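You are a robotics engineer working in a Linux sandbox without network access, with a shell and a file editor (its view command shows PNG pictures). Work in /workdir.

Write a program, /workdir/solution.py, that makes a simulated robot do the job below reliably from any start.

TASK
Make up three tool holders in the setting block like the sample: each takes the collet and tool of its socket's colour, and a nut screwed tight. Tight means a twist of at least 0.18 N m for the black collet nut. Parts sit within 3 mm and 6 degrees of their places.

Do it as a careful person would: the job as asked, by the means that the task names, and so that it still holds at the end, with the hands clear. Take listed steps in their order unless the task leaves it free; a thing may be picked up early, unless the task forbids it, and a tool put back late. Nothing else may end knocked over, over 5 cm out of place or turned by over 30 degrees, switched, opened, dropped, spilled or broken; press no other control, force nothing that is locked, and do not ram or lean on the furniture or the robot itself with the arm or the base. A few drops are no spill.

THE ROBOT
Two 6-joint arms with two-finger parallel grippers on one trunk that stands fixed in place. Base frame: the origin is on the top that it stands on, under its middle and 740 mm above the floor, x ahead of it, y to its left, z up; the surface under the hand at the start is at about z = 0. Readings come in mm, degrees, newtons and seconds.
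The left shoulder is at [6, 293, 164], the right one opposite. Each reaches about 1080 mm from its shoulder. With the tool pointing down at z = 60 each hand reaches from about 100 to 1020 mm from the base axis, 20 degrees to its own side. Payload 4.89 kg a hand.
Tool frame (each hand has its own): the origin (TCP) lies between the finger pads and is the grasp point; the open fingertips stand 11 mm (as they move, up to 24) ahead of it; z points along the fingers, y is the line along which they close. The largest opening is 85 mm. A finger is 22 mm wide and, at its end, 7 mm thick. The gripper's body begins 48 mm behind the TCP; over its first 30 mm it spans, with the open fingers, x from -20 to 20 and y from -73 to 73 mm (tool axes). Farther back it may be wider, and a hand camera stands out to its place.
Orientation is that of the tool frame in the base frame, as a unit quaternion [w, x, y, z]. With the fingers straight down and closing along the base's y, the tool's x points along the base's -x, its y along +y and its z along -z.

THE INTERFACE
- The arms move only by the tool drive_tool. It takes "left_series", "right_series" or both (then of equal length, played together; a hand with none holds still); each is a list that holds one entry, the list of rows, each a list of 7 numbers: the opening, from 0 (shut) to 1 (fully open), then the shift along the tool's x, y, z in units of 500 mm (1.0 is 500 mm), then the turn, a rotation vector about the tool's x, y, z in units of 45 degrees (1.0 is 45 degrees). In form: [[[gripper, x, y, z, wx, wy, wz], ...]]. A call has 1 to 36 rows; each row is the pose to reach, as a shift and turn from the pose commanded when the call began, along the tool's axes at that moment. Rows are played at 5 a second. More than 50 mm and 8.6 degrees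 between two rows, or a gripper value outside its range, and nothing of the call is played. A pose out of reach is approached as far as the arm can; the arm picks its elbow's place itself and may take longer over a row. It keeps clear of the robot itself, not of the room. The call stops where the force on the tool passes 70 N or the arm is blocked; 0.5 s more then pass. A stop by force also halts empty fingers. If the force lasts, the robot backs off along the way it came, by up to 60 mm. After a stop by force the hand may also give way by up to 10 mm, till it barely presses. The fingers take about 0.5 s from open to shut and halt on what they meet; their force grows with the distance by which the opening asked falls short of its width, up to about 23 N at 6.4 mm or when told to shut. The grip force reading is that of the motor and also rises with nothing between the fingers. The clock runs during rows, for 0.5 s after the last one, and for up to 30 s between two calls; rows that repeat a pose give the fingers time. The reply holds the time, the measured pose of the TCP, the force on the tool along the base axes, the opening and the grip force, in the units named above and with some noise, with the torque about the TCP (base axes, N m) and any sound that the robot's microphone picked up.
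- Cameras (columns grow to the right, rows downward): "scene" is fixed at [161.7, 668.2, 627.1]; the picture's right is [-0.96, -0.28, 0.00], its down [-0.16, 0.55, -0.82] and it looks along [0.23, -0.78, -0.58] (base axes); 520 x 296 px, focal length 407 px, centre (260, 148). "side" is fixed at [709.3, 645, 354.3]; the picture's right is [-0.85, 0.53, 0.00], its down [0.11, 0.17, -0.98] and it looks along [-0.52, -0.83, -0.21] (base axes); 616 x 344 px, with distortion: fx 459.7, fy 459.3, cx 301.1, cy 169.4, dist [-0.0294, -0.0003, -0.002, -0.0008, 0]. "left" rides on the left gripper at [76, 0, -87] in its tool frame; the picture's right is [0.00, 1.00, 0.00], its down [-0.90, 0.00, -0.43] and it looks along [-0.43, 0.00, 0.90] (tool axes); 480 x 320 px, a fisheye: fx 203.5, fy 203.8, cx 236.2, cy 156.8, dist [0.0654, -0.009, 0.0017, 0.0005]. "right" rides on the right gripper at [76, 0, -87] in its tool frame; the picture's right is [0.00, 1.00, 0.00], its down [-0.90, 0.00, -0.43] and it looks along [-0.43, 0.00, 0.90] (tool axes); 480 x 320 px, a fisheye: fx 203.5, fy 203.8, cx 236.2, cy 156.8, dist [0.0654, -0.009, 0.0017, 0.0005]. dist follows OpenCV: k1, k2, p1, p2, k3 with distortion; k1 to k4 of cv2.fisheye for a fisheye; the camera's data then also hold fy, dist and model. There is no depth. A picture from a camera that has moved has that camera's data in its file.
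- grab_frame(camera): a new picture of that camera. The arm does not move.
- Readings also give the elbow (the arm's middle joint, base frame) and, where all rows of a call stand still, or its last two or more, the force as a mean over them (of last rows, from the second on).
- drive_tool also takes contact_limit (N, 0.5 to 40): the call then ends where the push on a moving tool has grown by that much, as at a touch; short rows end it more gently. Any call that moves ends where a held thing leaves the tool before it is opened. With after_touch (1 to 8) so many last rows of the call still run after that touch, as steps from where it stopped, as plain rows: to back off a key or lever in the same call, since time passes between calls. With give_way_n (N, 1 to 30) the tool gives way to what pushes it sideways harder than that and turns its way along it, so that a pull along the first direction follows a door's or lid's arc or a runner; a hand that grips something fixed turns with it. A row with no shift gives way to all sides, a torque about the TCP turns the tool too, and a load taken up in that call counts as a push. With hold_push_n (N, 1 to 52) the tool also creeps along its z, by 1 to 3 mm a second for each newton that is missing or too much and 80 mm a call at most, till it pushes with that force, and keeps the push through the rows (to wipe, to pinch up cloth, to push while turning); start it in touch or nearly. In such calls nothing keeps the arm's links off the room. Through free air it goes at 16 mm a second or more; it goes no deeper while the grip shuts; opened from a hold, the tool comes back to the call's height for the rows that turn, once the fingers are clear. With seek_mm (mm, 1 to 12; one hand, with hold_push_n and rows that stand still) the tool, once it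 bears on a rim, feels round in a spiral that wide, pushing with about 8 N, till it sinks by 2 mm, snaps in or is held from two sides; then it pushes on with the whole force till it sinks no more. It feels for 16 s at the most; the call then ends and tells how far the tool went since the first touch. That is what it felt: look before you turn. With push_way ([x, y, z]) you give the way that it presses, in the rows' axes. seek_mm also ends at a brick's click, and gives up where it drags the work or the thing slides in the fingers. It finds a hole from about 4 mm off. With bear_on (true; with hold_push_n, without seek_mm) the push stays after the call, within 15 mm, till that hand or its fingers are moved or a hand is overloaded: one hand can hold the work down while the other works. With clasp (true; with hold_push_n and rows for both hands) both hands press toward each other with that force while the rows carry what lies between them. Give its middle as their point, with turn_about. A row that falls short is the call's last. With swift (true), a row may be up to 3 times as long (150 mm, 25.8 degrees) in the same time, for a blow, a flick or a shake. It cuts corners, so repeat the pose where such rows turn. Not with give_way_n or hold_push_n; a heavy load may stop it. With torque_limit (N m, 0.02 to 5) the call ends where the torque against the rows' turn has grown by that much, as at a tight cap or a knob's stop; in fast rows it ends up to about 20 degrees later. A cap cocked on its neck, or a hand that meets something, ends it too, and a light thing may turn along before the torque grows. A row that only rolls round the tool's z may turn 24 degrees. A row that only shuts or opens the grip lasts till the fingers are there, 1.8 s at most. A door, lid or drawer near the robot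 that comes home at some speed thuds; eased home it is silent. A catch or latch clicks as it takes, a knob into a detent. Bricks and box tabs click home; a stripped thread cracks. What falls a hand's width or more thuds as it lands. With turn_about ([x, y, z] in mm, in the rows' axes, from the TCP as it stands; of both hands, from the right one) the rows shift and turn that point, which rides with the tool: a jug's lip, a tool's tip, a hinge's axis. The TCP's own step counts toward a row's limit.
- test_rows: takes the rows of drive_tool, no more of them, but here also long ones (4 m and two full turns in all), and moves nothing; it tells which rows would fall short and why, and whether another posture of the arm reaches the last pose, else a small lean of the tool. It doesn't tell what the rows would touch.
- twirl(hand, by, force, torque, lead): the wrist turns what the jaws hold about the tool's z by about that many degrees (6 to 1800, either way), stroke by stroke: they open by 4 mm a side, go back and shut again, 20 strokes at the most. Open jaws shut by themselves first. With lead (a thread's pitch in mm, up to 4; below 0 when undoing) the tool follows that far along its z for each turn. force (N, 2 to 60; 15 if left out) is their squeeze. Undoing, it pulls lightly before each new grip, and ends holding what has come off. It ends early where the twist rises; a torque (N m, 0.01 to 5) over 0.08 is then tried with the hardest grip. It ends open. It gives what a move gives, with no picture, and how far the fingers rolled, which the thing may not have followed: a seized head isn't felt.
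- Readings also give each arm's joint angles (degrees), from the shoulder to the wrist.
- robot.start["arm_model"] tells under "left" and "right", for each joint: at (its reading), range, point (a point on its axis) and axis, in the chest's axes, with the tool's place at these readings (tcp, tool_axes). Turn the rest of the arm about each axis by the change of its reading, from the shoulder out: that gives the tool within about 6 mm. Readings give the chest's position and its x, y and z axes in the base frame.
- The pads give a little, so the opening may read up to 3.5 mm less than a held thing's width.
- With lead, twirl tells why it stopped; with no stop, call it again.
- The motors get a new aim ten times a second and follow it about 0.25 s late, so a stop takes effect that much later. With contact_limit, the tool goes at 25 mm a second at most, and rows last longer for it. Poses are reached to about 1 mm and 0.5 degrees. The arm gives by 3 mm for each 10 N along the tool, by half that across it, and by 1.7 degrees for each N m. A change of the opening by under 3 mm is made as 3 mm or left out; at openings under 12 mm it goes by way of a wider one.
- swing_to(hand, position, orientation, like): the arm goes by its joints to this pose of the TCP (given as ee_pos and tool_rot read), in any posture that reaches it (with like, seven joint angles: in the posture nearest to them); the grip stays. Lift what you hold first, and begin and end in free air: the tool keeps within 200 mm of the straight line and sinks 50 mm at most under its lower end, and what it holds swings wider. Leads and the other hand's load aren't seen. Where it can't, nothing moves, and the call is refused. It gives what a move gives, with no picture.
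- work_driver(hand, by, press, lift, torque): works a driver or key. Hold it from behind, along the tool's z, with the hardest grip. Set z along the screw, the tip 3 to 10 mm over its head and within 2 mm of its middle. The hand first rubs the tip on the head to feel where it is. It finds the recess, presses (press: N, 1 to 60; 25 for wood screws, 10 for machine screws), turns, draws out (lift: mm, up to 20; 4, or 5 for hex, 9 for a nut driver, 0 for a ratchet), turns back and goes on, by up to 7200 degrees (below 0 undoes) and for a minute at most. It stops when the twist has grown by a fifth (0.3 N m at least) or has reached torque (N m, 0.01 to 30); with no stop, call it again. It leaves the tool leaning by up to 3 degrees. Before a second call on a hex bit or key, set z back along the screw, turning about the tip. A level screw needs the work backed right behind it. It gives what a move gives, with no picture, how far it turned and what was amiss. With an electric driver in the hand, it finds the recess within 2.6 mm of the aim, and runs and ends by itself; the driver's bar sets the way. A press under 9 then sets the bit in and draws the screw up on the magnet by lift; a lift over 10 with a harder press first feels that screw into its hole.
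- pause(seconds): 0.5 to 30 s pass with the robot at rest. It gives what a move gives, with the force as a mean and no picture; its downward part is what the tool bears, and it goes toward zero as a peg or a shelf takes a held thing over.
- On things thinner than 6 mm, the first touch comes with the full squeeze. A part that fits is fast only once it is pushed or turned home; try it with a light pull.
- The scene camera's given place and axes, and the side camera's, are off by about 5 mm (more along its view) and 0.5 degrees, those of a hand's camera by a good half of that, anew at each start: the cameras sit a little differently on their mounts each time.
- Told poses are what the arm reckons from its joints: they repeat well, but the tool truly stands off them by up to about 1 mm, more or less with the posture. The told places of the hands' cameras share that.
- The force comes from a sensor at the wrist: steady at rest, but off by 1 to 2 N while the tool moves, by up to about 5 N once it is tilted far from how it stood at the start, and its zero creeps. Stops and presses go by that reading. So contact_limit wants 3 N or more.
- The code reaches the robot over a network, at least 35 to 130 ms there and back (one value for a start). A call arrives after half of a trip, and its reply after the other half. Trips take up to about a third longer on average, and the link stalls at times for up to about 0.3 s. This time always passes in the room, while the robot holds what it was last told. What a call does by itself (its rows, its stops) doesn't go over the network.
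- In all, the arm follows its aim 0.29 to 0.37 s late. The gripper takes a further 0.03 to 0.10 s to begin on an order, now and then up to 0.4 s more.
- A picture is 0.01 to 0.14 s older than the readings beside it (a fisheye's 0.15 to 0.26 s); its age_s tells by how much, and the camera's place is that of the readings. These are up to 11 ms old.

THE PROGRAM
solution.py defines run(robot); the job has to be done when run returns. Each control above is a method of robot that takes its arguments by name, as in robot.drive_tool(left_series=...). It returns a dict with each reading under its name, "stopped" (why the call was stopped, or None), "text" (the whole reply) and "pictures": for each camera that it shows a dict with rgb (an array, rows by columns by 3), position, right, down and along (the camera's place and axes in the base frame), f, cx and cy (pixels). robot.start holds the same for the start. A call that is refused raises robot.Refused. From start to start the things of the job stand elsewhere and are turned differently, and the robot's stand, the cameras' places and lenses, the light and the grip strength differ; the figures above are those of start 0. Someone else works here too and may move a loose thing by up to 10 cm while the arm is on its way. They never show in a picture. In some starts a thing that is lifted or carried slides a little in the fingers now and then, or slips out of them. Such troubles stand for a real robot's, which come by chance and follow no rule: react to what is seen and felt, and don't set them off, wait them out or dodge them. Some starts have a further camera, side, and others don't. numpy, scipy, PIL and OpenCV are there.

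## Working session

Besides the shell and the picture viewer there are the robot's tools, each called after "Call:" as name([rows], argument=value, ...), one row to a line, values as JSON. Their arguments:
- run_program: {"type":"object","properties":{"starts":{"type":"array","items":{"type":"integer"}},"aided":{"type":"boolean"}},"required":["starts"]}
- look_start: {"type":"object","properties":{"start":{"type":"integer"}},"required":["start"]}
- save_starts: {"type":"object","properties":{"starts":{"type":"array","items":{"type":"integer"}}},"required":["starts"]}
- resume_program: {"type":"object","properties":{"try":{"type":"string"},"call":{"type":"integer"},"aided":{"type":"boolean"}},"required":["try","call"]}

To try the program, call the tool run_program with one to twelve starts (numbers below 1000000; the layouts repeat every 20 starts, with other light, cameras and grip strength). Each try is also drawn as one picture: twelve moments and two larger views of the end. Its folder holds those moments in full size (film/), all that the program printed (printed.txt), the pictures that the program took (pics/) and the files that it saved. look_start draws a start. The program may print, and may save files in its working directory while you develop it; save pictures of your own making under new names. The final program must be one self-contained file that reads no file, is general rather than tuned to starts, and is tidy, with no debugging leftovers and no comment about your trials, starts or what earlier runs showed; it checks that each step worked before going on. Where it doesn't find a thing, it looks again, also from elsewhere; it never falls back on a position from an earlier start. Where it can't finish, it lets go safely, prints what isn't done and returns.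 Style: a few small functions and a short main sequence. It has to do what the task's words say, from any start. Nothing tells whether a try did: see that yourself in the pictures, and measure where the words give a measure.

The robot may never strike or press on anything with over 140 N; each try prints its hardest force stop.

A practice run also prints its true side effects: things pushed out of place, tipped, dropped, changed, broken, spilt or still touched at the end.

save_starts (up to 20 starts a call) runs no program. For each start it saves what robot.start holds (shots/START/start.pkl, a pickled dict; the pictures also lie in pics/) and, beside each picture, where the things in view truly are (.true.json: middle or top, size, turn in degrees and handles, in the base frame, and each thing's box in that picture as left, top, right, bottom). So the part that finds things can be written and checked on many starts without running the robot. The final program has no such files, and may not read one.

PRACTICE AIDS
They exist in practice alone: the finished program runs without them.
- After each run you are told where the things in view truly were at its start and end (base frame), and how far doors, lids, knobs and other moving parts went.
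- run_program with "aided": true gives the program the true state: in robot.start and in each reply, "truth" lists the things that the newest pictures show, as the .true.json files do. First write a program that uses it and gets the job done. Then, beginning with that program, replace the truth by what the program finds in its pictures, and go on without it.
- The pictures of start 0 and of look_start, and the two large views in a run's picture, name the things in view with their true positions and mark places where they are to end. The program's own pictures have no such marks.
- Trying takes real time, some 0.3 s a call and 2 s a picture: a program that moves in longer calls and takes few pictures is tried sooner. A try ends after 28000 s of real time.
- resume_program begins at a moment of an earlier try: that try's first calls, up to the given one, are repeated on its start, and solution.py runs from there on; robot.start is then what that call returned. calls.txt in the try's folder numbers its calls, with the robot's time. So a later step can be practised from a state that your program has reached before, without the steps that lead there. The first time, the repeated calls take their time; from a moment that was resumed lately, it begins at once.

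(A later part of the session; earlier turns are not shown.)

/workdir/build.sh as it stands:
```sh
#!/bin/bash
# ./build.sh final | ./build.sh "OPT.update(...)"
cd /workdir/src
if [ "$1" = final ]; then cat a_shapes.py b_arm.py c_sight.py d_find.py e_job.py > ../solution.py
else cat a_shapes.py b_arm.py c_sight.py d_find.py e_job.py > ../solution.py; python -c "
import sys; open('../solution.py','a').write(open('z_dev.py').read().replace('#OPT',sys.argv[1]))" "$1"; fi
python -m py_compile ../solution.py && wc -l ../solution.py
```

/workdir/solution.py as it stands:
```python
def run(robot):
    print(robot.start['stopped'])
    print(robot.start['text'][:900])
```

Call:
resume_program(try="034_start706", call=230)

```text
start 706: the program ran to its end; ended at 340 s after 0 calls; force stops 0; side effects: ts holder2 is still touched; picture: runs/035_start706/film.png
truly, at the start (base frame, mm): tool holder middle [378.0, 74.0, 37.0], turned 26.0 degrees; red collet middle [170.0, -299.0, 17.0], turned 68.0 degrees; red-banded drill middle [365.0, -280.0, 48.0], turned -90.0 degrees; tool holder middle [229.0, 276.0, 37.0], turned 128.0 degrees; blue collet middle [436.0, -70.0, 17.0], turned 104.0 degrees; blue-banded reamer middle [365.0, -330.0, 45.0], turned -90.0 degrees; tool holder middle [497.0, 77.0, 37.0], turned 59.0 degrees; yellow collet middle [232.0, -254.0, 17.0], turned 123.0 degrees; yellow-banded tap middle [365.0, -230.0, 42.0], turned -90.0 degrees; black collet nut middle [165.0, -96.0, 12.0], turned -33.0 degrees; black collet nut middle [436.0, -297.0, 12.0], turned -89.0 degrees; black collet nut middle [461.0, -191.0, 12.0], turned -92.0 degrees; lid middle [660.0, 470.0, 153.0], turned -90.0 degrees; penetrating oil can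 middle [660.0, 470.0, 81.0], turned -90.0 degrees; finished sample chuck middle [570.0, -30.0, 82.0], turned -90.0 degrees; tool stand middle [340.0, -280.0, 11.0], turned -90.0 degrees
truly, at the end (base frame, mm): tool holder middle [300.0, -102.0, 45.0], turned 90.0 degrees; red collet middle [170.0, -299.0, 17.0], turned 68.0 degrees; red-banded drill middle [365.0, -280.0, 48.0], turned -90.0 degrees; tool holder middle [300.0, -30.0, 45.0], turned 89.0 degrees; blue collet middle [436.0, -70.0, 17.0], turned 104.0 degrees; blue-banded reamer middle [365.0, -330.0, 45.0], turned -90.0 degrees; tool holder middle [300.0, 41.0, 50.0], turned 96.0 degrees; yellow collet middle [232.0, -254.0, 17.0], turned 123.0 degrees; yellow-banded tap middle [365.0, -230.0, 42.0], turned -90.0 degrees; black collet nut middle [165.0, -96.0, 12.0], turned -33.0 degrees; black collet nut middle [436.0, -297.0, 12.0], turned -89.0 degrees; black collet nut middle [461.0, -191.0, 12.0], turned -92.0 degrees; holder rack middle [330.0, 240.0, 20.0], turned -90.0 degrees; finished sample chuck middle [570.0, -30.0, 82.0], turned -90.0 degrees; tool stand middle [340.0, -280.0, 11.0], turned -90.0 degrees
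None
clock: 340.0
left_ee_pos: [-104.6, 870.1, 350.1]
left_tool_rot: [-0.001, 0.819, -0.574, -0.003]
left_wrist_force: [-0.3, 0.6, -0.6]
left_mean force: [-0.49, 0.39, -0.25]
left_moment: [-0.07, -0.04, -0.03]
left_grip_width: 85.3
left_grip_force: 0.1
left_joint angles: [-126.3, -4.4, 0.0, 93.8, 89.7, 90.0, -16.4]
left_elbow: [85.0, 397.8, 588.0]
right_ee_pos: [295.8, 35.0, 88.7]
right_tool_rot: [0.335, -0.407, 0.833, 0.168]
right_wrist_force: [-4.0, -1.3, 1.9]
right_mean force: [-0.1, -1.06, 5.13]
right_moment: [-0.05, 0.13, 0.0]
right_grip_width: 27.3
right_grip_force: 33.0
right_joint angles: [44.7, 18.2, 0.0, 144.6, 206.6, 84.4, -5.1]
right_elbow: [148.9, -322.1, 568.0]
right joints allow a turn about the tool's z of: [180.0, -170.0]
the right tool went since the first touch: [0.3, 0.0, -0.2]
chest position: [0.1, 0.1, 164.1]
chest axes: [[1.0, 0.0, 0.0], [0.0, 1.0, 0.0], [0.0, 0.0, 1.0]
```

Call:
resume_program(try="034_start706", call=326)

```text
start 706: the program ran to its end; ended at 465 s after 0 calls; force stops 0; side effects: ts collet red is still touched; picture: runs/036_start706/film.png
truly, at the start (base frame, mm): tool holder middle [378.0, 74.0, 37.0], turned 26.0 degrees; red collet middle [170.0, -299.0, 17.0], turned 68.0 degrees; red-banded drill middle [365.0, -280.0, 48.0], turned -90.0 degrees; tool holder middle [229.0, 276.0, 37.0], turned 128.0 degrees; blue collet middle [436.0, -70.0, 17.0], turned 104.0 degrees; blue-banded reamer middle [365.0, -330.0, 45.0], turned -90.0 degrees; tool holder middle [497.0, 77.0, 37.0], turned 59.0 degrees; yellow collet middle [232.0, -254.0, 17.0], turned 123.0 degrees; yellow-banded tap middle [365.0, -230.0, 42.0], turned -90.0 degrees; black collet nut middle [165.0, -96.0, 12.0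], turned -33.0 degrees; black collet nut middle [436.0, -297.0, 12.0], turned -89.0 degrees; black collet nut middle [461.0, -191.0, 12.0], turned -92.0 degrees; lid middle [660.0, 470.0, 153.0], turned -90.0 degrees; penetrating oil can middle [660.0, 470.0, 81.0], turned -90.0 degrees; finished sample chuck middle [570.0, -30.0, 82.0], turned -90.0 degrees; tool stand middle [340.0, -280.0, 11.0], turned -90.0 degrees
truly, at the end (base frame, mm): tool holder middle [300.0, -102.0, 45.0], turned 90.0 degrees; red collet middle [169.0, -371.0, 11.0], turned 1.0 degrees; red-banded drill middle [365.0, -280.0, 48.0], turned -90.0 degrees; tool holder middle [300.0, -30.0, 45.0], turned 89.0 degrees; blue collet middle [301.0, -30.0, 77.0], turned 121.0 degrees; blue-banded reamer middle [365.0, -330.0, 45.0], turned -90.0 degrees; tool holder middle [300.0, 42.0, 45.0], turned 91.0 degrees; yellow collet middle [300.0, -102.0, 77.0], turned 140.0 degrees; yellow-banded tap middle [365.0, -230.0, 42.0], turned -90.0 degrees; black collet nut middle [165.0, -96.0, 12.0], turned -33.0 degrees; black collet nut middle [436.0, -297.0, 12.0], turned -89.0 degrees; black collet nut middle [461.0, -191.0, 12.0], turned -92.0 degrees; tool stand middle [340.0, -280.0, 11.0], turned -90.0 degrees
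None
clock: 465.3
left_ee_pos: [-104.6, 870.1, 350.1]
left_tool_rot: [-0.001, 0.819, -0.574, -0.003]
left_wrist_force: [0.1, 0.2, -0.1]
left_mean force: [-0.03, 0.14, -0.1]
left_moment: [-0.02, 0.03, -0.04]
left_grip_width: 85.3
left_grip_force: 0.1
left_joint angles: [-126.3, -4.4, 0.0, 93.8, 89.7, 90.0, -16.4]
left_elbow: [85.0, 397.8, 588.0]
right_ee_pos: [181.1, -371.2, 25.4]
right_tool_rot: [-0.384, -0.016, 0.923, -0.009]
right_wrist_force: [-1.2, 0.6, 5.5]
right_mean force: [-1.09, 0.52, 3.87]
right_moment: [-0.05, -0.17, 0.04]
right_grip_width: 33.2
right_grip_force: 33.0
right_joint angles: [-15.9, -3.8, 0.0, 149.3, 101.8, 102.8, -12.8]
right_elbow: [34.9, -406.1, 588.0]
right joints allow a turn about the tool's z of: [180.0, -160.0]
chest position: [0.1, 0.1, 164.1]
chest axes: [[1.0, 0.0, 0.0], [0.0, 1.0, -0.0001], [0.0, 0.0001, 1.0]]
```

Call:
resume_program(try="034_start706", call=331)

```text
start 706: the program ran to its end; ended at 479 s after 0 calls; force stops 0; side effects: ts collet red is still touched; picture: runs/037_start706/film.png
truly, at the start (base frame, mm): tool holder middle [378.0, 74.0, 37.0], turned 26.0 degrees; red collet middle [170.0, -299.0, 17.0], turned 68.0 degrees; red-banded drill middle [365.0, -280.0, 48.0], turned -90.0 degrees; tool holder middle [229.0, 276.0, 37.0], turned 128.0 degrees; blue collet middle [436.0, -70.0, 17.0], turned 104.0 degrees; blue-banded reamer middle [365.0, -330.0, 45.0], turned -90.0 degrees; tool holder middle [497.0, 77.0, 37.0], turned 59.0 degrees; yellow collet middle [232.0, -254.0, 17.0], turned 123.0 degrees; yellow-banded tap middle [365.0, -230.0, 42.0], turned -90.0 degrees; black collet nut middle [165.0, -96.0, 12.0], turned -33.0 degrees; black collet nut middle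 [436.0, -297.0, 12.0], turned -89.0 degrees; black collet nut middle [461.0, -191.0, 12.0], turned -92.0 degrees; lid middle [660.0, 470.0, 153.0], turned -90.0 degrees; penetrating oil can middle [660.0, 470.0, 81.0], turned -90.0 degrees; finished sample chuck middle [570.0, -30.0, 82.0], turned -90.0 degrees; tool stand middle [340.0, -280.0, 11.0], turned -90.0 degrees
truly, at the end (base frame, mm): tool holder middle [300.0, -102.0, 45.0], turned 90.0 degrees; red collet middle [455.0, -507.0, 11.0], turned 117.0 degrees; red-banded drill middle [365.0, -280.0, 48.0], turned -90.0 degrees; tool holder middle [300.0, -30.0, 45.0], turned 89.0 degrees; blue collet middle [301.0, -30.0, 77.0], turned 121.0 degrees; blue-banded reamer middle [365.0, -330.0, 45.0], turned -90.0 degrees; tool holder middle [300.0, 42.0, 45.0], turned 91.0 degrees; yellow collet middle [300.0, -102.0, 77.0], turned 140.0 degrees; yellow-banded tap middle [365.0, -230.0, 42.0], turned -90.0 degrees; black collet nut middle [165.0, -96.0, 12.0], turned -33.0 degrees; black collet nut middle [436.0, -297.0, 12.0], turned -89.0 degrees; black collet nut middle [461.0, -191.0, 12.0], turned -92.0 degrees; tool stand middle [340.0, -280.0, 11.0], turned -90.0 degrees
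stopped in row 17 (right hand): the force on the tool changed by as much as was asked; the commanded pose now lies on the row's line, as far along as the tool got
clock: 478.5
left_ee_pos: [-104.6, 870.1, 350.1]
left_tool_rot: [-0.001, 0.819, -0.574, -0.003]
left_wrist_force: [0.1, 0.0, -0.1]
left_moment: [0.01, 0.02, -0.04]
left_grip_width: 85.3
left_grip_force: 0.0
left_joint angles: [-126.3, -4.4, 0.0, 93.8, 89.7, 90.0, -16.4]
left_elbow: [85.0, 398.0, 588.1]
right_ee_pos: [450.8, -500.1, 27.1]
right_tool_rot: [0.158, 0.821, -0.475, 0.274]
right_wrist_force: [-3.4, -0.6, 1.9]
right_moment: [0.13, -0.31, 0.22]
right_grip_width: 33.2
right_grip_force: 32.6
right_joint angles: [-16.4, 20.8, 0.0, 151.4, 200.7, 114.5, -142.6]
right_elbow: [207.0, -456.0, 560.9]
right joints allow a turn about the tool's z of: [310.0, -30.0]
chest position: [0.1, 0.1, 164.1]
chest axes: [[1.0, 0.0, 0.0], [0.0, 1.0, 0.0], [0.0, 0.0, 1.0]]
stopped in row 17 (right hand): the force on the tool changed by as much as was asked; the commanded pose now lies on the row's lin
```

Call:
resume_program(try="034_start706", call=541)

```text
start 706: the program ran to its end; ended at 769 s after 0 calls; force stops 0; side effects: none; picture: runs/038_start706/film.png
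truly, at the start (base frame, mm): tool holder middle [378.0, 74.0, 37.0], turned 26.0 degrees; red collet middle [170.0, -299.0, 17.0], turned 68.0 degrees; red-banded drill middle [365.0, -280.0, 48.0], turned -90.0 degrees; tool holder middle [229.0, 276.0, 37.0], turned 128.0 degrees; blue collet middle [436.0, -70.0, 17.0], turned 104.0 degrees; blue-banded reamer middle [365.0, -330.0, 45.0], turned -90.0 degrees; tool holder middle [497.0, 77.0, 37.0], turned 59.0 degrees; yellow collet middle [232.0, -254.0, 17.0], turned 123.0 degrees; yellow-banded tap middle [365.0, -230.0, 42.0], turned -90.0 degrees; black collet nut middle [165.0, -96.0, 12.0], turned -33.0 degrees; black collet nut middle [436.0, -297.0, 12.0], turned -89.0 degrees; black collet nut middle [461.0, -191.0, 12.0], turned -92.0 degrees; lid middle [660.0, 470.0, 153.0], turned -90.0 degrees; penetrating oil can middle [660.0, 470.0, 81.0], turned -90.0 degrees; finished sample chuck middle [570.0, -30.0, 82.0], turned -90.0 degrees; tool stand middle [340.0, -280.0, 11.0], turned -90.0 degrees
truly, at the end (base frame, mm): tool holder middle [300.0, -102.0, 45.0], turned 90.0 degrees; red collet middle [297.0, 47.0, 90.0], turned -136.0 degrees; red-banded drill middle [365.0, -280.0, 48.0], turned -90.0 degrees; tool holder middle [300.0, -30.0, 45.0], turned 89.0 degrees; blue collet middle [301.0, -30.0, 77.0], turned 121.0 degrees; blue-banded reamer middle [365.0, -330.0, 45.0], turned -90.0 degrees; tool holder middle [300.0, 42.0, 45.0], turned 91.0 degrees; yellow collet middle [300.0, -102.0, 77.0], turned 144.0 degrees; yellow-banded tap middle [300.0, -102.0, 98.0], turned -60.0 degrees; black collet nut middle [167.0, -96.0, 12.0], turned -32.0 degrees; black collet nut middle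 [436.0, -297.0, 12.0], turned -89.0 degrees; black collet nut middle [461.0, -191.0, 12.0], turned -92.0 degrees; finished sample chuck middle [570.0, -30.0, 82.0], turned -90.0 degrees
None
clock: 769.3
left_ee_pos: [-104.7, 870.1, 350.2]
left_tool_rot: [-0.001, 0.819, -0.574, -0.003]
left_wrist_force: [0.4, 0.2, 0.3]
left_moment: [-0.04, 0.09, 0.0]
left_grip_width: 85.3
left_grip_force: 0.0
left_joint angles: [-126.3, -4.4, 0.0, 93.8, 89.7, 90.0, -16.4]
left_elbow: [85.0, 398.0, 588.1]
right_ee_pos: [405.5, -7.5, 400.9]
right_tool_rot: [-0.023, 0.673, 0.739, 0.01]
right_wrist_force: [-0.2, 0.2, 0.8]
right_moment: [-0.04, -0.04, -0.01]
right_grip_width: 52.5
right_grip_force: 0.1
right_joint angles: [34.3, 3.7, 0.0, 78.5, 82.7, 87.2, 119.0]
right_elbow: [79.0, -399.0, 587.9]
right joints allow a turn about the tool's z of: [50.0, -290.0]
chest position: [0.1, 0.1, 164.1]
chest axes: [[1.0, 0.0, 0.0], [0.0, 1.0, 0.0], [0.0, 0.0, 1.0]]
```

```bash
cd /workdir && ./build.sh final && cmp solution.py old/final_034.py && cmp solution.py runs/034_start706/solution.py && echo same
```

```text
1287 ../solution.py
same
```

Call:
run_program(starts=[711,712,713,714,715,717,718,719,726,736,721,728])

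```text
start 711: the program ran to its end; ended at 778 s after 341 calls; force stops 0; side effects: none; picture: runs/039_start711/film.png
truly, at the start (base frame, mm): tool holder middle [139.0, 108.0, 37.0], turned 57.0 degrees; red collet middle [210.0, -380.0, 17.0], turned -1.0 degrees; red-banded drill middle [338.0, -468.0, 48.0], turned -78.0 degrees; tool holder middle [238.0, -169.0, 37.0], turned 70.0 degrees; blue collet middle [400.0, -348.0, 17.0], turned 116.0 degrees; blue-banded reamer middle [348.0, -517.0, 45.0], turned -78.0 degrees; tool holder middle [441.0, -9.0, 37.0], turned -153.0 degrees; yellow collet middle [220.0, -109.0, 17.0], turned 39.0 degrees; yellow-banded tap middle [328.0, -419.0, 42.0], turned -78.0 degrees; black collet nut middle [442.0, -91.0, 12.0], turned -70.0 degrees; black collet nut middle [374.0, -169.0, 12.0], turned 105.0 degrees; black collet nut middle [449.0, -159.0, 12.0], turned 171.0 degrees; lid middle [660.0, 320.0, 153.0], turned -90.0 degrees; penetrating oil can middle [660.0, 320.0, 81.0], turned -90.0 degrees; holder rack middle [330.0, 90.0, 20.0], turned -90.0 degrees; finished sample chuck middle [570.0, -180.0, 82.0], turned -90.0 degrees
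truly, at the end (base frame, mm): tool holder middle [300.0, -108.0, 45.0], turned 90.0 degrees; red collet middle [300.0, -108.0, 76.0], turned 43.0 degrees; red-banded drill middle [300.0, -108.0, 104.0], turned -2.0 degrees; tool holder middle [300.0, -252.0, 45.0], turned 88.0 degrees; blue collet middle [300.0, -180.0, 76.0], turned 139.0 degrees; blue-banded reamer middle [300.0, -180.0, 101.0], turned -23.0 degrees; tool holder middle [300.0, -180.0, 45.0], turned -92.0 degrees; yellow collet middle [300.0, -251.0, 76.0], turned 1.0 degrees; yellow-banded tap middle [300.0, -251.0, 98.0], turned -39.0 degrees; black collet nut middle [300.0, -108.0, 85.0], turned -94.0 degrees; black collet nut middle [300.0, -252.0, 85.0], turned 61.0 degrees; black collet nut middle [300.0, -180.0, 85.0], turned 140.0 degrees; holder rack middle [330.0, 90.0, 20.0], turned -90.0 degrees; finished sample chuck middle [570.0, -180.0, 82.0], turned -90.0 degrees; tool stand middle [314.0, -473.0, 11.0], turned -78.0 degrees
All three tool holders are made up and tight.

start 712: the program ran to its end; ended at 818 s after 380 calls; force stops 0; side effects: none; picture: runs/039_start712/film.png
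truly, at the start (base frame, mm): tool holder middle [460.0, -143.0, 37.0], turned -174.0 degrees; red collet middle [418.0, -468.0, 17.0], turned 116.0 degrees; red-banded drill middle [257.0, -387.0, 48.0], turned -60.0 degrees; tool holder middle [257.0, 69.0, 37.0], turned 74.0 degrees; blue collet middle [413.0, -398.0, 17.0], turned 105.0 degrees; blue-banded reamer middle [282.0, -431.0, 45.0], turned -60.0 degrees; tool holder middle [434.0, 21.0, 37.0], turned -44.0 degrees; yellow collet middle [509.0, -295.0, 17.0], turned 52.0 degrees; yellow-banded tap middle [232.0, -344.0, 42.0], turned -60.0 degrees; black collet nut middle [444.0, 117.0, 12.0], turned -131.0 degrees; black collet nut middle [201.0, -72.0, 12.0], turned -59.0 degrees; black collet nut middle [183.0, -193.0, 12.0], turned 103.0 degrees; lid middle [660.0, 370.0, 153.0], turned -90.0 degrees; penetrating oil can middle [660.0, 370.0, 81.0], turned -90.0 degrees; finished sample chuck middle [570.0, -130.0, 82.0], turned -90.0 degrees; holder rack middle [330.0, 140.0, 20.0], turned -90.0 degrees
truly, at the end (base frame, mm): tool holder middle [300.0, -202.0, 45.0], turned -89.0 degrees; red collet middle [300.0, -59.0, 76.0], turned -167.0 degrees; red-banded drill middle [299.0, -58.0, 104.0], turned -1.0 degrees; tool holder middle [300.0, -58.0, 45.0], turned 90.0 degrees; blue collet middle [299.0, -131.0, 76.0], turned 149.0 degrees; blue-banded reamer middle [299.0, -131.0, 101.0], turned -1.0 degrees; tool holder middle [300.0, -130.0, 45.0], turned -91.0 degrees; yellow collet middle [300.0, -202.0, 76.0], turned 71.0 degrees; yellow-banded tap middle [299.0, -202.0, 98.0], turned -29.0 degrees; black collet nut middle [300.0, -58.0, 85.0], turned -161.0 degrees; black collet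 nut middle [300.0, -202.0, 85.0], turned -107.0 degrees; black collet nut middle [300.0, -130.0, 85.0], turned 67.0 degrees; holder rack middle [330.0, 140.0, 20.0], turned -90.0 degrees; finished sample chuck middle [570.0, -130.0, 82.0], turned -90.0 degrees; tool stand middle [235.0, -400.0, 11.0], turned -60.0 degrees
Trying again: the fingers missed the nut
All three tool holders are made up and tight.

start 713: the program ran to its end; ended at 781 s after 343 calls; force stops 0; side effects: none; picture: runs/039_start713/film.png
truly, at the start (base frame, mm): tool holder middle [240.0, 62.0, 37.0], turned 115.0 degrees; red collet middle [443.0, -351.0, 17.0], turned 169.0 degrees; red-banded drill middle [313.0, -435.0, 48.0], turned -105.0 degrees; tool holder middle [452.0, 0.0, 37.0], turned 119.0 degrees; blue collet middle [319.0, -11.0, 25.0], turned -173.0 degrees; blue-banded reamer middle [300.0, -483.0, 45.0], turned -105.0 degrees; tool holder middle [188.0, -130.0, 37.0], turned 8.0 degrees; yellow collet middle [432.0, -124.0, 17.0], turned 27.0 degrees; yellow-banded tap middle [326.0, -386.0, 42.0], turned -105.0 degrees; black collet nut middle [162.0, 120.0, 12.0], turned -147.0 degrees; black collet nut middle [355.0, -287.0, 12.0], turned 34.0 degrees; black collet nut middle [223.0, -40.0, 12.0], turned -30.0 degrees; lid middle [660.0, 370.0, 153.0], turned -90.0 degrees; finished sample chuck middle [570.0, -130.0, 82.0], turned -90.0 degrees; penetrating oil can middle [660.0, 370.0, 81.0], turned -90.0 degrees; tool stand middle [289.0, -428.0, 11.0], turned -105.0 degrees
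truly, at the end (base frame, mm): tool holder middle [300.0, -58.0, 45.0], turned 89.0 degrees; red collet middle [300.0, -57.0, 76.0], turned -151.0 degrees; red-banded drill middle [300.0, -57.0, 104.0], turned -32.0 degrees; tool holder middle [300.0, -130.0, 45.0], turned 88.0 degrees; blue collet middle [300.0, -130.0, 76.0], turned 172.0 degrees; blue-banded reamer middle [300.0, -130.0, 101.0], turned -32.0 degrees; tool holder middle [300.0, -202.0, 45.0], turned 88.0 degrees; yellow collet middle [300.0, -202.0, 76.0], turned 27.0 degrees; yellow-banded tap middle [300.0, -203.0, 98.0], turned -61.0 degrees; black collet nut middle [300.0, -58.0, 85.0], turned 153.0 degrees; black collet nut middle [300.0, -202.0, 85.0], turned 20.0 degrees; black collet nut middle [300.0, -130.0, 85.0], turned -74.0 degrees; holder rack middle [330.0, 140.0, 20.0], turned -90.0 degrees; finished sample chuck middle [570.0, -130.0, 82.0], turned -90.0 degrees; tool stand middle [289.0, -428.0, 11.0], turned -105.0 degrees
All three tool holders are made up and tight.

start 714: the program ran to its end; ended at 794 s after 344 calls; force stops 0; side effects: none; picture: runs/039_start714/film.png
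truly, at the start (base frame, mm): tool holder middle [512.0, 76.0, 37.0], turned -9.0 degrees; red collet middle [405.0, -213.0, 17.0], turned -119.0 degrees; red-banded drill middle [334.0, -362.0, 48.0], turned -85.0 degrees; tool holder middle [405.0, 197.0, 37.0], turned -165.0 degrees; blue collet middle [167.0, -162.0, 17.0], turned 149.0 degrees; blue-banded reamer middle [338.0, -411.0, 45.0], turned -85.0 degrees; tool holder middle [177.0, 255.0, 37.0], turned 149.0 degrees; yellow collet middle [383.0, -140.0, 17.0], turned -48.0 degrees; yellow-banded tap middle [329.0, -312.0, 42.0], turned -85.0 degrees; black collet nut middle [160.0, -85.0, 12.0], turned -37.0 degrees; black collet nut middle [339.0, -197.0, 12.0], turned 119.0 degrees; black collet nut middle [346.0, -2.0, 12.0], turned -176.0 degrees; lid middle [610.0, 370.0, 153.0], turned -90.0 degrees; penetrating oil can middle [610.0, 370.0, 81.0], turned -90.0 degrees; finished sample chuck middle [520.0, -130.0, 82.0], turned -90.0 degrees; holder rack middle [280.0, 140.0, 20.0], turned -90.0 degrees
truly, at the end (base frame, mm): tool holder middle [250.0, -202.0, 45.0], turned 92.0 degrees; red collet middle [250.0, -58.0, 76.0], turned -92.0 degrees; red-banded drill middle [250.0, -58.0, 104.0], turned -31.0 degrees; tool holder middle [250.0, -130.0, 45.0], turned 89.0 degrees; blue collet middle [250.0, -129.0, 76.0], turned 149.0 degrees; blue-banded reamer middle [250.0, -129.0, 101.0], turned -28.0 degrees; tool holder middle [250.0, -58.0, 45.0], turned 89.0 degrees; yellow collet middle [250.0, -201.0, 76.0], turned -44.0 degrees; yellow-banded tap middle [250.0, -201.0, 98.0], turned -53.0 degrees; black collet nut middle [250.0, -130.0, 85.0], turned -80.0 degrees; black collet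 nut middle [250.0, -202.0, 85.0], turned 94.0 degrees; black collet nut middle [250.0, -58.0, 85.0], turned 151.0 degrees; holder rack middle [280.0, 140.0, 20.0], turned -90.0 degrees; finished sample chuck middle [520.0, -130.0, 82.0], turned -90.0 degrees; tool stand middle [309.0, -364.0, 11.0], turned -85.0 degrees
All three tool holders are made up and tight.

start 715: the program ran to its end; ended at 940 s after 463 calls; force stops 0; side effects: none; picture: runs/039_start715/film.png
truly, at the start (base frame, mm): tool holder middle [398.0, 141.0, 37.0], turned 89.0 degrees; red collet middle [360.0, -121.0, 17.0], turned 144.0 degrees; red-banded drill middle [261.0, -297.0, 48.0], turned -119.0 degrees; tool holder middle [550.0, 128.0, 37.0], turned -142.0 degrees; blue collet middle [349.0, -221.0, 17.0], turned 17.0 degrees; blue-banded reamer middle [237.0, -341.0, 45.0], turned -119.0 degrees; tool holder middle [449.0, -77.0, 37.0], turned -93.0 degrees; yellow collet middle [528.0, -187.0, 17.0], turned -106.0 degrees; yellow-banded tap middle [285.0, -253.0, 42.0], turned -119.0 degrees; black collet nut middle [531.0, 273.0, 12.0], turned 165.0 degrees; black collet nut middle [470.0, -303.0, 12.0], turned 165.0 degrees; black collet nut middle [372.0, -293.0, 12.0], turned 44.0 degrees; lid middle [660.0, 470.0, 153.0], turned -90.0 degrees; penetrating oil can middle [660.0, 470.0, 81.0], turned -90.0 degrees; finished sample chuck middle [570.0, -30.0, 82.0], turned -90.0 degrees; tool stand middle [239.0, -285.0, 11.0], turned -119.0 degrees
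truly, at the end (base frame, mm): tool holder middle [300.0, -30.0, 45.0], turned 91.0 degrees; red collet middle [301.0, 42.0, 76.0], turned 162.0 degrees; red-banded drill middle [301.0, 42.0, 104.0], turned -74.0 degrees; tool holder middle [300.0, 42.0, 45.0], turned -89.0 degrees; blue collet middle [300.0, -31.0, 76.0], turned 40.0 degrees; blue-banded reamer middle [300.0, -31.0, 101.0], turned -80.0 degrees; tool holder middle [300.0, -102.0, 45.0], turned -89.0 degrees; yellow collet middle [301.0, -102.0, 76.0], turned -90.0 degrees; yellow-banded tap middle [301.0, -102.0, 98.0], turned -87.0 degrees; black collet nut middle [300.0, 42.0, 85.0], turned 140.0 degrees; black collet nut middle [300.0, -30.0, 85.0], turned -169.0 degrees; black collet nut middle [300.0, -102.0, 85.0], turned 32.0 degrees; holder rack middle [330.0, 240.0, 20.0], turned -90.0 degrees; finished sample chuck middle [570.0, -30.0, 82.0], turned -90.0 degrees; tool stand middle [239.0, -285.0, 11.0], turned -119.0 degrees
Trying again: the collet is not where it was
Trying again: the held thing left the tool
All three tool holders are made up and tight.

start 717: the program ran to its end; ended at 768 s after 336 calls; force stops 0; side effects: none; picture: runs/039_start717/film.png
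truly, at the start (base frame, mm): tool holder middle [214.0, 207.0, 37.0], turned -102.0 degrees; red collet middle [546.0, -319.0, 17.0], turned -34.0 degrees; red-banded drill middle [368.0, -375.0, 48.0], turned -88.0 degrees; tool holder middle [203.0, -48.0, 37.0], turned -63.0 degrees; blue collet middle [162.0, -311.0, 17.0], turned -21.0 degrees; blue-banded reamer middle [370.0, -425.0, 45.0], turned -88.0 degrees; tool holder middle [414.0, 181.0, 37.0], turned 56.0 degrees; yellow collet middle [443.0, -191.0, 17.0], turned 122.0 degrees; yellow-banded tap middle [365.0, -325.0, 42.0], turned -88.0 degrees; black collet nut middle [377.0, 10.0, 12.0], turned 4.0 degrees; black collet nut middle [319.0, -253.0, 12.0], turned 165.0 degrees; black collet nut middle [436.0, -78.0, 12.0], turned 47.0 degrees; lid middle [660.0, 420.0, 153.0], turned -90.0 degrees; finished sample chuck middle [570.0, -80.0, 82.0], turned -90.0 degrees; penetrating oil can middle [660.0, 420.0, 81.0], turned -90.0 degrees; holder rack middle [330.0, 190.0, 20.0], turned -90.0 degrees
truly, at the end (base frame, mm): tool holder middle [300.0, -8.0, 45.0], turned -89.0 degrees; red collet middle [300.0, -8.0, 76.0], turned 7.0 degrees; red-banded drill middle [300.0, -8.0, 104.0], turned -27.0 degrees; tool holder middle [300.0, -152.0, 45.0], turned -89.0 degrees; blue collet middle [300.0, -80.0, 76.0], turned 6.0 degrees; blue-banded reamer middle [300.0, -80.0, 101.0], turned -26.0 degrees; tool holder middle [300.0, -80.0, 45.0], turned 91.0 degrees; yellow collet middle [300.0, -152.0, 76.0], turned 133.0 degrees; yellow-banded tap middle [300.0, -152.0, 98.0], turned -59.0 degrees; black collet nut middle [300.0, -80.0, 85.0], turned -24.0 degrees; black collet nut middle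 [300.0, -152.0, 85.0], turned 159.0 degrees; black collet nut middle [300.0, -8.0, 85.0], turned 35.0 degrees; holder rack middle [330.0, 190.0, 20.0], turned -90.0 degrees; finished sample chuck middle [570.0, -80.0, 82.0], turned -90.0 degrees; tool stand middle [343.0, -376.0, 11.0], turned -88.0 degrees
All three tool holders are made up and tight.

start 718: the program ran to its end; ended at 768 s after 344 calls; force stops 0; side effects: none; picture: runs/039_start718/film.png
truly, at the start (base frame, mm): tool holder middle [448.0, 319.0, 37.0], turned 81.0 degrees; red collet middle [91.0, -266.0, 17.0], turned -5.0 degrees; red-banded drill middle [435.0, -349.0, 48.0], turned -91.0 degrees; tool holder middle [177.0, -54.0, 37.0], turned 58.0 degrees; blue collet middle [434.0, -230.0, 17.0], turned 140.0 degrees; blue-banded reamer middle [434.0, -399.0, 45.0], turned -91.0 degrees; tool holder middle [251.0, 151.0, 37.0], turned 12.0 degrees; yellow collet middle [297.0, -284.0, 17.0], turned -147.0 degrees; yellow-banded tap middle [435.0, -299.0, 42.0], turned -91.0 degrees; black collet nut middle [176.0, 28.0, 12.0], turned -20.0 degrees; black collet nut middle [531.0, 184.0, 12.0], turned -111.0 degrees; black collet nut middle [404.0, -42.0, 12.0], turned 25.0 degrees; lid middle [660.0, 420.0, 153.0], turned -90.0 degrees; finished sample chuck middle [570.0, -80.0, 82.0], turned -90.0 degrees; penetrating oil can middle [660.0, 420.0, 81.0], turned -90.0 degrees; tool stand middle [410.0, -349.0, 11.0], turned -91.0 degrees
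truly, at the end (base frame, mm): tool holder middle [300.0, -8.0, 45.0], turned 89.0 degrees; red collet middle [300.0, -8.0, 76.0], turned -23.0 degrees; red-banded drill middle [300.0, -8.0, 104.0], turned -29.0 degrees; tool holder middle [300.0, -152.0, 45.0], turned 91.0 degrees; blue collet middle [300.0, -80.0, 76.0], turned 173.0 degrees; blue-banded reamer middle [300.0, -80.0, 101.0], turned -33.0 degrees; tool holder middle [300.0, -80.0, 45.0], turned -89.0 degrees; yellow collet middle [300.0, -153.0, 76.0], turned -116.0 degrees; yellow-banded tap middle [300.0, -153.0, 98.0], turned -60.0 degrees; black collet nut middle [300.0, -80.0, 85.0], turned -79.0 degrees; black collet nut middle [300.0, -8.0, 85.0], turned -139.0 degrees; black collet nut middle [300.0, -152.0, 85.0], turned 7.0 degrees; holder rack middle [330.0, 190.0, 20.0], turned -90.0 degrees; finished sample chuck middle [570.0, -80.0, 82.0], turned -90.0 degrees; tool stand middle [410.0, -349.0, 11.0], turned -91.0 degrees
All three tool holders are made up and tight.

start 719: the program ran to its end; ended at 881 s after 396 calls; force stops 0; side effects: none; picture: runs/039_start719/film.png
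truly, at the start (base frame, mm): tool holder middle [404.0, 190.0, 37.0], turned -96.0 degrees; red collet middle [412.0, -309.0, 17.0], turned 31.0 degrees; red-banded drill middle [264.0, -401.0, 48.0], turned -82.0 degrees; tool holder middle [250.0, 56.0, 37.0], turned 148.0 degrees; blue collet middle [392.0, -465.0, 17.0], turned -140.0 degrees; blue-banded reamer middle [271.0, -451.0, 45.0], turned -82.0 degrees; tool holder middle [222.0, -172.0, 37.0], turned -126.0 degrees; yellow collet middle [416.0, -155.0, 17.0], turned 41.0 degrees; yellow-banded tap middle [257.0, -352.0, 42.0], turned -82.0 degrees; black collet nut middle [422.0, -49.0, 12.0], turned 0.0 degrees; black collet nut middle [500.0, -7.0, 12.0], turned 123.0 degrees; black collet nut middle [556.0, -268.0, 12.0], turned 0.0 degrees; lid middle [660.0, 370.0, 153.0], turned -90.0 degrees; finished sample chuck middle [570.0, -130.0, 82.0], turned -90.0 degrees; penetrating oil can middle [660.0, 370.0, 81.0], turned -90.0 degrees; holder rack middle [330.0, 140.0, 20.0], turned -90.0 degrees
truly, at the end (base frame, mm): tool holder middle [300.0, -58.0, 45.0], turned -90.0 degrees; red collet middle [300.0, -58.0, 76.0], turned 75.0 degrees; red-banded drill middle [300.0, -59.0, 104.0], turned -17.0 degrees; tool holder middle [300.0, -130.0, 45.0], turned 90.0 degrees; blue collet middle [301.0, -130.0, 76.0], turned -79.0 degrees; blue-banded reamer middle [301.0, -130.0, 101.0], turned -10.0 degrees; tool holder middle [300.0, -202.0, 45.0], turned -91.0 degrees; yellow collet middle [300.0, -202.0, 76.0], turned 29.0 degrees; yellow-banded tap middle [299.0, -202.0, 98.0], turned -61.0 degrees; black collet nut middle [300.0, -202.0, 85.0], turned -45.0 degrees; black collet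 nut middle [300.0, -130.0, 85.0], turned 97.0 degrees; black collet nut middle [300.0, -58.0, 85.0], turned 19.0 degrees; holder rack middle [330.0, 140.0, 20.0], turned -90.0 degrees; finished sample chuck middle [570.0, -130.0, 82.0], turned -90.0 degrees; tool stand middle [239.0, -405.0, 11.0], turned -82.0 degrees
Trying again: the fingers missed the nut
All three tool holders are made up and tight.

start 726: the program ran to its end; ended at 785 s after 338 calls; force stops 0; side effects: none; picture: runs/039_start726/film.png
truly, at the start (base frame, mm): tool holder middle [378.0, 74.0, 37.0], turned 26.0 degrees; red collet middle [170.0, -299.0, 17.0], turned 68.0 degrees; red-banded drill middle [365.0, -280.0, 48.0], turned -90.0 degrees; tool holder middle [229.0, 276.0, 37.0], turned 128.0 degrees; blue collet middle [436.0, -70.0, 17.0], turned 104.0 degrees; blue-banded reamer middle [365.0, -330.0, 45.0], turned -90.0 degrees; tool holder middle [497.0, 77.0, 37.0], turned 59.0 degrees; yellow collet middle [232.0, -254.0, 17.0], turned 123.0 degrees; yellow-banded tap middle [365.0, -230.0, 42.0], turned -90.0 degrees; black collet nut middle [165.0, -96.0, 12.0], turned -33.0 degrees; black collet nut middle [436.0, -297.0, 12.0], turned -89.0 degrees; black collet nut middle [461.0, -191.0, 12.0], turned -92.0 degrees; lid middle [660.0, 470.0, 153.0], turned -90.0 degrees; penetrating oil can middle [660.0, 470.0, 81.0], turned -90.0 degrees; finished sample chuck middle [570.0, -30.0, 82.0], turned -90.0 degrees; tool stand middle [340.0, -280.0, 11.0], turned -90.0 degrees
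truly, at the end (base frame, mm): tool holder middle [300.0, -103.0, 45.0], turned 90.0 degrees; red collet middle [299.0, 42.0, 76.0], turned 117.0 degrees; red-banded drill middle [299.0, 42.0, 104.0], turned -45.0 degrees; tool holder middle [300.0, 42.0, 45.0], turned 90.0 degrees; blue collet middle [299.0, -31.0, 76.0], turned 121.0 degrees; blue-banded reamer middle [299.0, -31.0, 101.0], turned -45.0 degrees; tool holder middle [300.0, -31.0, 45.0], turned 91.0 degrees; yellow collet middle [300.0, -102.0, 76.0], turned 152.0 degrees; yellow-banded tap middle [300.0, -102.0, 98.0], turned -61.0 degrees; black collet nut middle [300.0, -103.0, 85.0], turned -88.0 degrees; black collet nut middle [300.0, 42.0, 85.0], turned -72.0 degrees; black collet nut middle [300.0, -31.0, 85.0], turned -83.0 degrees; holder rack middle [330.0, 240.0, 20.0], turned -90.0 degrees; finished sample chuck middle [570.0, -30.0, 82.0], turned -90.0 degrees; tool stand middle [340.0, -280.0, 11.0], turned -90.0 degrees
All three tool holders are made up and tight.

start 736: the program ran to its end; ended at 848 s after 407 calls; force stops 0; side effects: none; picture: runs/039_start736/film.png
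truly, at the start (base frame, mm): tool holder middle [345.0, 226.0, 37.0], turned -89.0 degrees; red collet middle [241.0, -434.0, 17.0], turned -174.0 degrees; red-banded drill middle [268.0, -305.0, 48.0], turned -57.0 degrees; tool holder middle [149.0, -22.0, 37.0], turned -88.0 degrees; blue collet middle [21.0, -313.0, 17.0], turned -65.0 degrees; blue-banded reamer middle [295.0, -347.0, 45.0], turned -57.0 degrees; tool holder middle [396.0, 71.0, 37.0], turned -170.0 degrees; yellow collet middle [407.0, -76.0, 10.0], turned -130.0 degrees; yellow-banded tap middle [241.0, -263.0, 42.0], turned -57.0 degrees; black collet nut middle [48.0, 279.0, 12.0], turned 148.0 degrees; black collet nut middle [297.0, -162.0, 12.0], turned 87.0 degrees; black collet nut middle [289.0, -52.0, 12.0], turned -97.0 degrees; lid middle [560.0, 420.0, 153.0], turned -90.0 degrees; penetrating oil can middle [560.0, 420.0, 81.0], turned -90.0 degrees; finished sample chuck middle [470.0, -80.0, 82.0], turned -90.0 degrees
truly, at the end (base frame, mm): tool holder middle [200.0, -8.0, 45.0], turned -89.0 degrees; red collet middle [200.0, -8.0, 76.0], turned -72.0 degrees; red-banded drill middle [200.0, -8.0, 104.0], turned 2.0 degrees; tool holder middle [200.0, -152.0, 45.0], turned -90.0 degrees; blue collet middle [200.0, -80.0, 76.0], turned -78.0 degrees; blue-banded reamer middle [200.0, -81.0, 101.0], turned 2.0 degrees; tool holder middle [200.0, -80.0, 45.0], turned -89.0 degrees; yellow collet middle [200.0, -153.0, 76.0], turned 135.0 degrees; yellow-banded tap middle [200.0, -153.0, 98.0], turned -26.0 degrees; black collet nut middle [200.0, -8.0, 85.0], turned 98.0 degrees; black collet nut middle [200.0, -152.0, 85.0], turned 75.0 degrees; black collet nut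 middle [200.0, -80.0, 85.0], turned -124.0 degrees; holder rack middle [230.0, 190.0, 20.0], turned -90.0 degrees; finished sample chuck middle [470.0, -80.0, 82.0], turned -90.0 degrees; tool stand middle [246.0, -318.0, 11.0], turned -58.0 degrees
Trying again: the collet is not where it was
All three tool holders are made up and tight.

start 721: the program ran to its end; ended at 839 s after 390 calls; force stops 0; side effects: none; picture: runs/039_start721/film.png
truly, at the start (base frame, mm): tool holder middle [342.0, 381.0, 37.0], turned 148.0 degrees; red collet middle [56.0, -284.0, 17.0], turned 79.0 degrees; red-banded drill middle [272.0, -228.0, 48.0], turned -106.0 degrees; tool holder middle [268.0, 194.0, 37.0], turned -83.0 degrees; blue collet middle [129.0, -84.0, 17.0], turned 179.0 degrees; blue-banded reamer middle [259.0, -276.0, 45.0], turned -106.0 degrees; tool holder middle [346.0, 80.0, 37.0], turned 46.0 degrees; yellow collet middle [440.0, -126.0, 17.0], turned 142.0 degrees; yellow-banded tap middle [286.0, -180.0, 42.0], turned -106.0 degrees; black collet nut middle [337.0, 279.0, 12.0], turned -82.0 degrees; black collet nut middle [151.0, 296.0, 12.0], turned 132.0 degrees; black collet nut middle [312.0, -16.0, 12.0], turned 21.0 degrees; lid middle [560.0, 570.0, 153.0], turned -90.0 degrees; finished sample chuck middle [470.0, 70.0, 82.0], turned -90.0 degrees; penetrating oil can middle [560.0, 570.0, 81.0], turned -90.0 degrees; holder rack middle [230.0, 340.0, 20.0], turned -90.0 degrees
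truly, at the end (base frame, mm): tool holder middle [200.0, 142.0, 45.0], turned 91.0 degrees; red collet middle [199.0, 142.0, 76.0], turned 92.0 degrees; red-banded drill middle [199.0, 142.0, 104.0], turned -60.0 degrees; tool holder middle [200.0, 70.0, 45.0], turned -88.0 degrees; blue collet middle [199.0, 70.0, 76.0], turned -180.0 degrees; blue-banded reamer middle [199.0, 69.0, 101.0], turned -44.0 degrees; tool holder middle [200.0, -2.0, 45.0], turned 92.0 degrees; yellow collet middle [200.0, -2.0, 76.0], turned -178.0 degrees; yellow-banded tap middle [200.0, -2.0, 98.0], turned -72.0 degrees; black collet nut middle [200.0, 142.0, 85.0], turned -101.0 degrees; black collet nut middle [200.0, 70.0, 85.0], turned 101.0 degrees; black collet nut middle [200.0, -2.0, 85.0], turned 18.0 degrees; holder rack middle [230.0, 340.0, 20.0], turned -90.0 degrees; finished sample chuck middle [470.0, 70.0, 82.0], turned -90.0 degrees; tool stand middle [248.0, -222.0, 11.0], turned -106.0 degrees
Trying again: the fingers met something on the way to the nut
All three tool holders are made up and tight.

start 728: the program ran to its end; ended at 839 s after 405 calls; force stops 0; side effects: none; picture: runs/039_start728/film.png
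truly, at the start (base frame, mm): tool holder middle [163.0, 54.0, 37.0], turned -162.0 degrees; red collet middle [426.0, -323.0, 17.0], turned 175.0 degrees; red-banded drill middle [433.0, -446.0, 48.0], turned -74.0 degrees; tool holder middle [548.0, -52.0, 37.0], turned -118.0 degrees; blue collet middle [227.0, -186.0, 17.0], turned -129.0 degrees; blue-banded reamer middle [447.0, -494.0, 45.0], turned -74.0 degrees; tool holder middle [376.0, -261.0, 21.0], turned -121.0 degrees; yellow collet middle [423.0, -149.0, 17.0], turned -101.0 degrees; yellow-banded tap middle [419.0, -398.0, 42.0], turned -74.0 degrees; black collet nut middle [485.0, 15.0, 12.0], turned -75.0 degrees; black collet nut middle [293.0, -436.0, 12.0], turned 172.0 degrees; black collet nut middle [240.0, -579.0, 12.0], turned -98.0 degrees; lid middle [660.0, 320.0, 153.0], turned -90.0 degrees; finished sample chuck middle [570.0, -180.0, 82.0], turned -90.0 degrees; penetrating oil can middle [660.0, 320.0, 81.0], turned -90.0 degrees; holder rack middle [330.0, 90.0, 20.0], turned -90.0 degrees
truly, at the end (base frame, mm): tool holder middle [300.0, -180.0, 45.0], turned 90.0 degrees; red collet middle [300.0, -109.0, 76.0], turned -138.0 degrees; red-banded drill middle [299.0, -109.0, 104.0], turned -16.0 degrees; tool holder middle [300.0, -252.0, 45.0], turned -89.0 degrees; blue collet middle [300.0, -181.0, 76.0], turned -126.0 degrees; blue-banded reamer middle [299.0, -181.0, 101.0], turned -29.0 degrees; tool holder middle [300.0, -109.0, 45.0], turned 90.0 degrees; yellow collet middle [300.0, -252.0, 76.0], turned -120.0 degrees; yellow-banded tap middle [300.0, -253.0, 98.0], turned -43.0 degrees; black collet nut middle [300.0, -180.0, 85.0], turned -116.0 degrees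; black collet nut middle [300.0, -252.0, 85.0], turned -169.0 degrees; black collet nut middle [300.0, -109.0, 85.0], turned -19.0 degrees; holder rack middle [330.0, 90.0, 20.0], turned -90.0 degrees; finished sample chuck middle [570.0, -180.0, 82.0], turned -90.0 degrees; tool stand middle [409.0, -453.0, 11.0], turned -74.0 degrees
Trying again: the fingers missed the collet
All three tool holders are made up and tight.
```

```bash
cd /workdir && cmp solution.py runs/039_start736/solution.py && echo "solution.py is the one that ran"; cat runs/034_start*/printed.txt runs/039_start*/printed.txt | sort | uniq -c; grep -c "left the tool" runs/034_start*/printed.txt runs/039_start*/printed.txt | grep -v ":0"; grep -n -i -E "start [0-9]|trial|earlier|debug|truth|TODO" solution.py
```

```text
solution.py is the one that ran
     24 All three tool holders are made up and tight.
      3 Trying again: the collet is not where it was
      1 Trying again: the fingers met something on the way to the nut
      1 Trying again: the fingers missed the collet
      2 Trying again: the fingers missed the nut
      5 Trying again: the held thing left the tool
      1 Trying again: the nut is not where it was
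runs/034_start702/printed.txt:1
runs/034_start705/printed.txt:1
runs/034_start706/printed.txt:2
runs/039_start715/printed.txt:1
```

View /workdir/runs/039_start736/film.png

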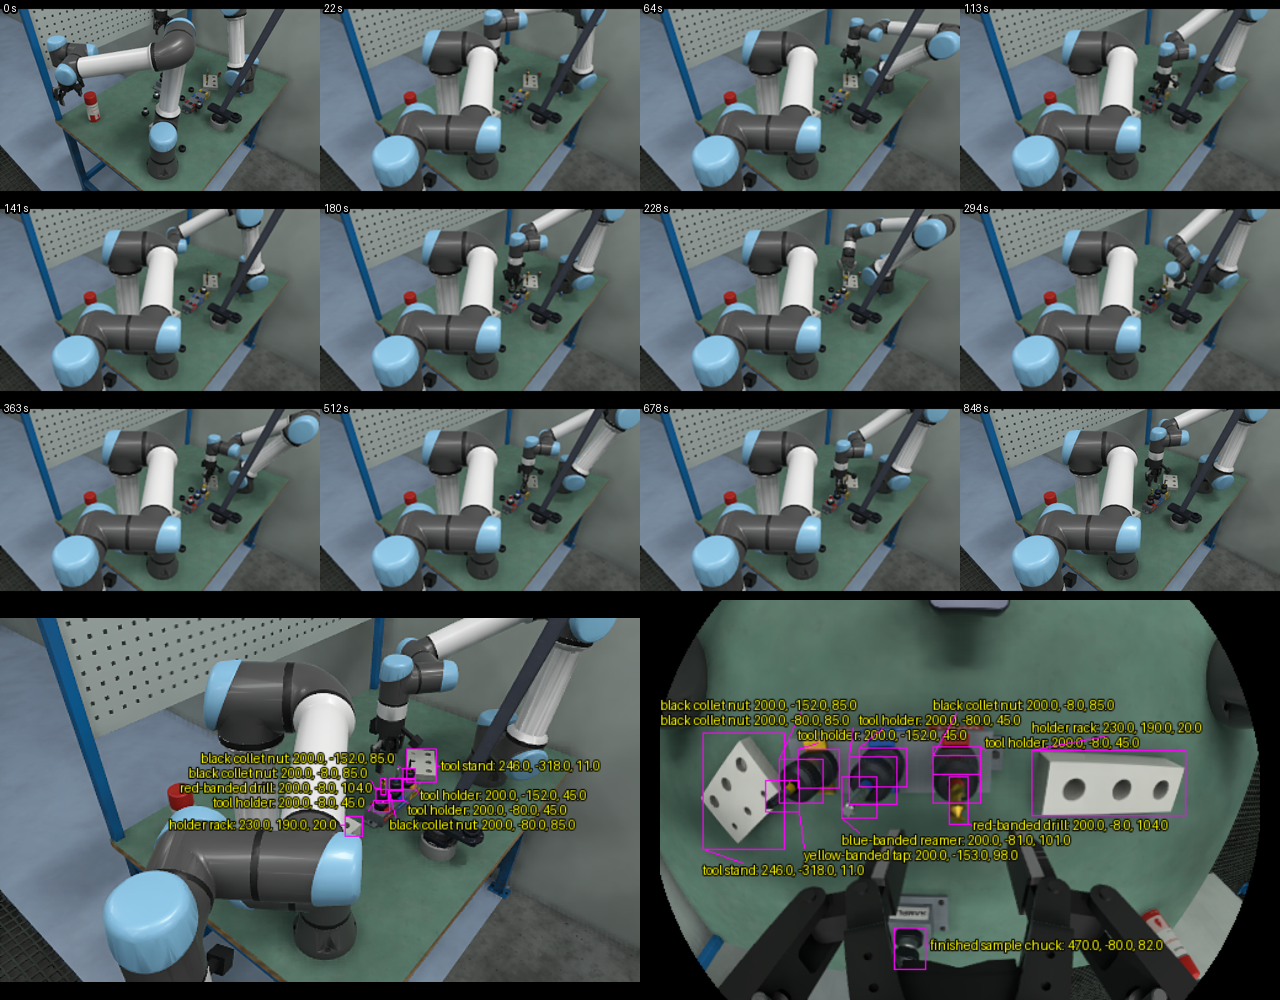

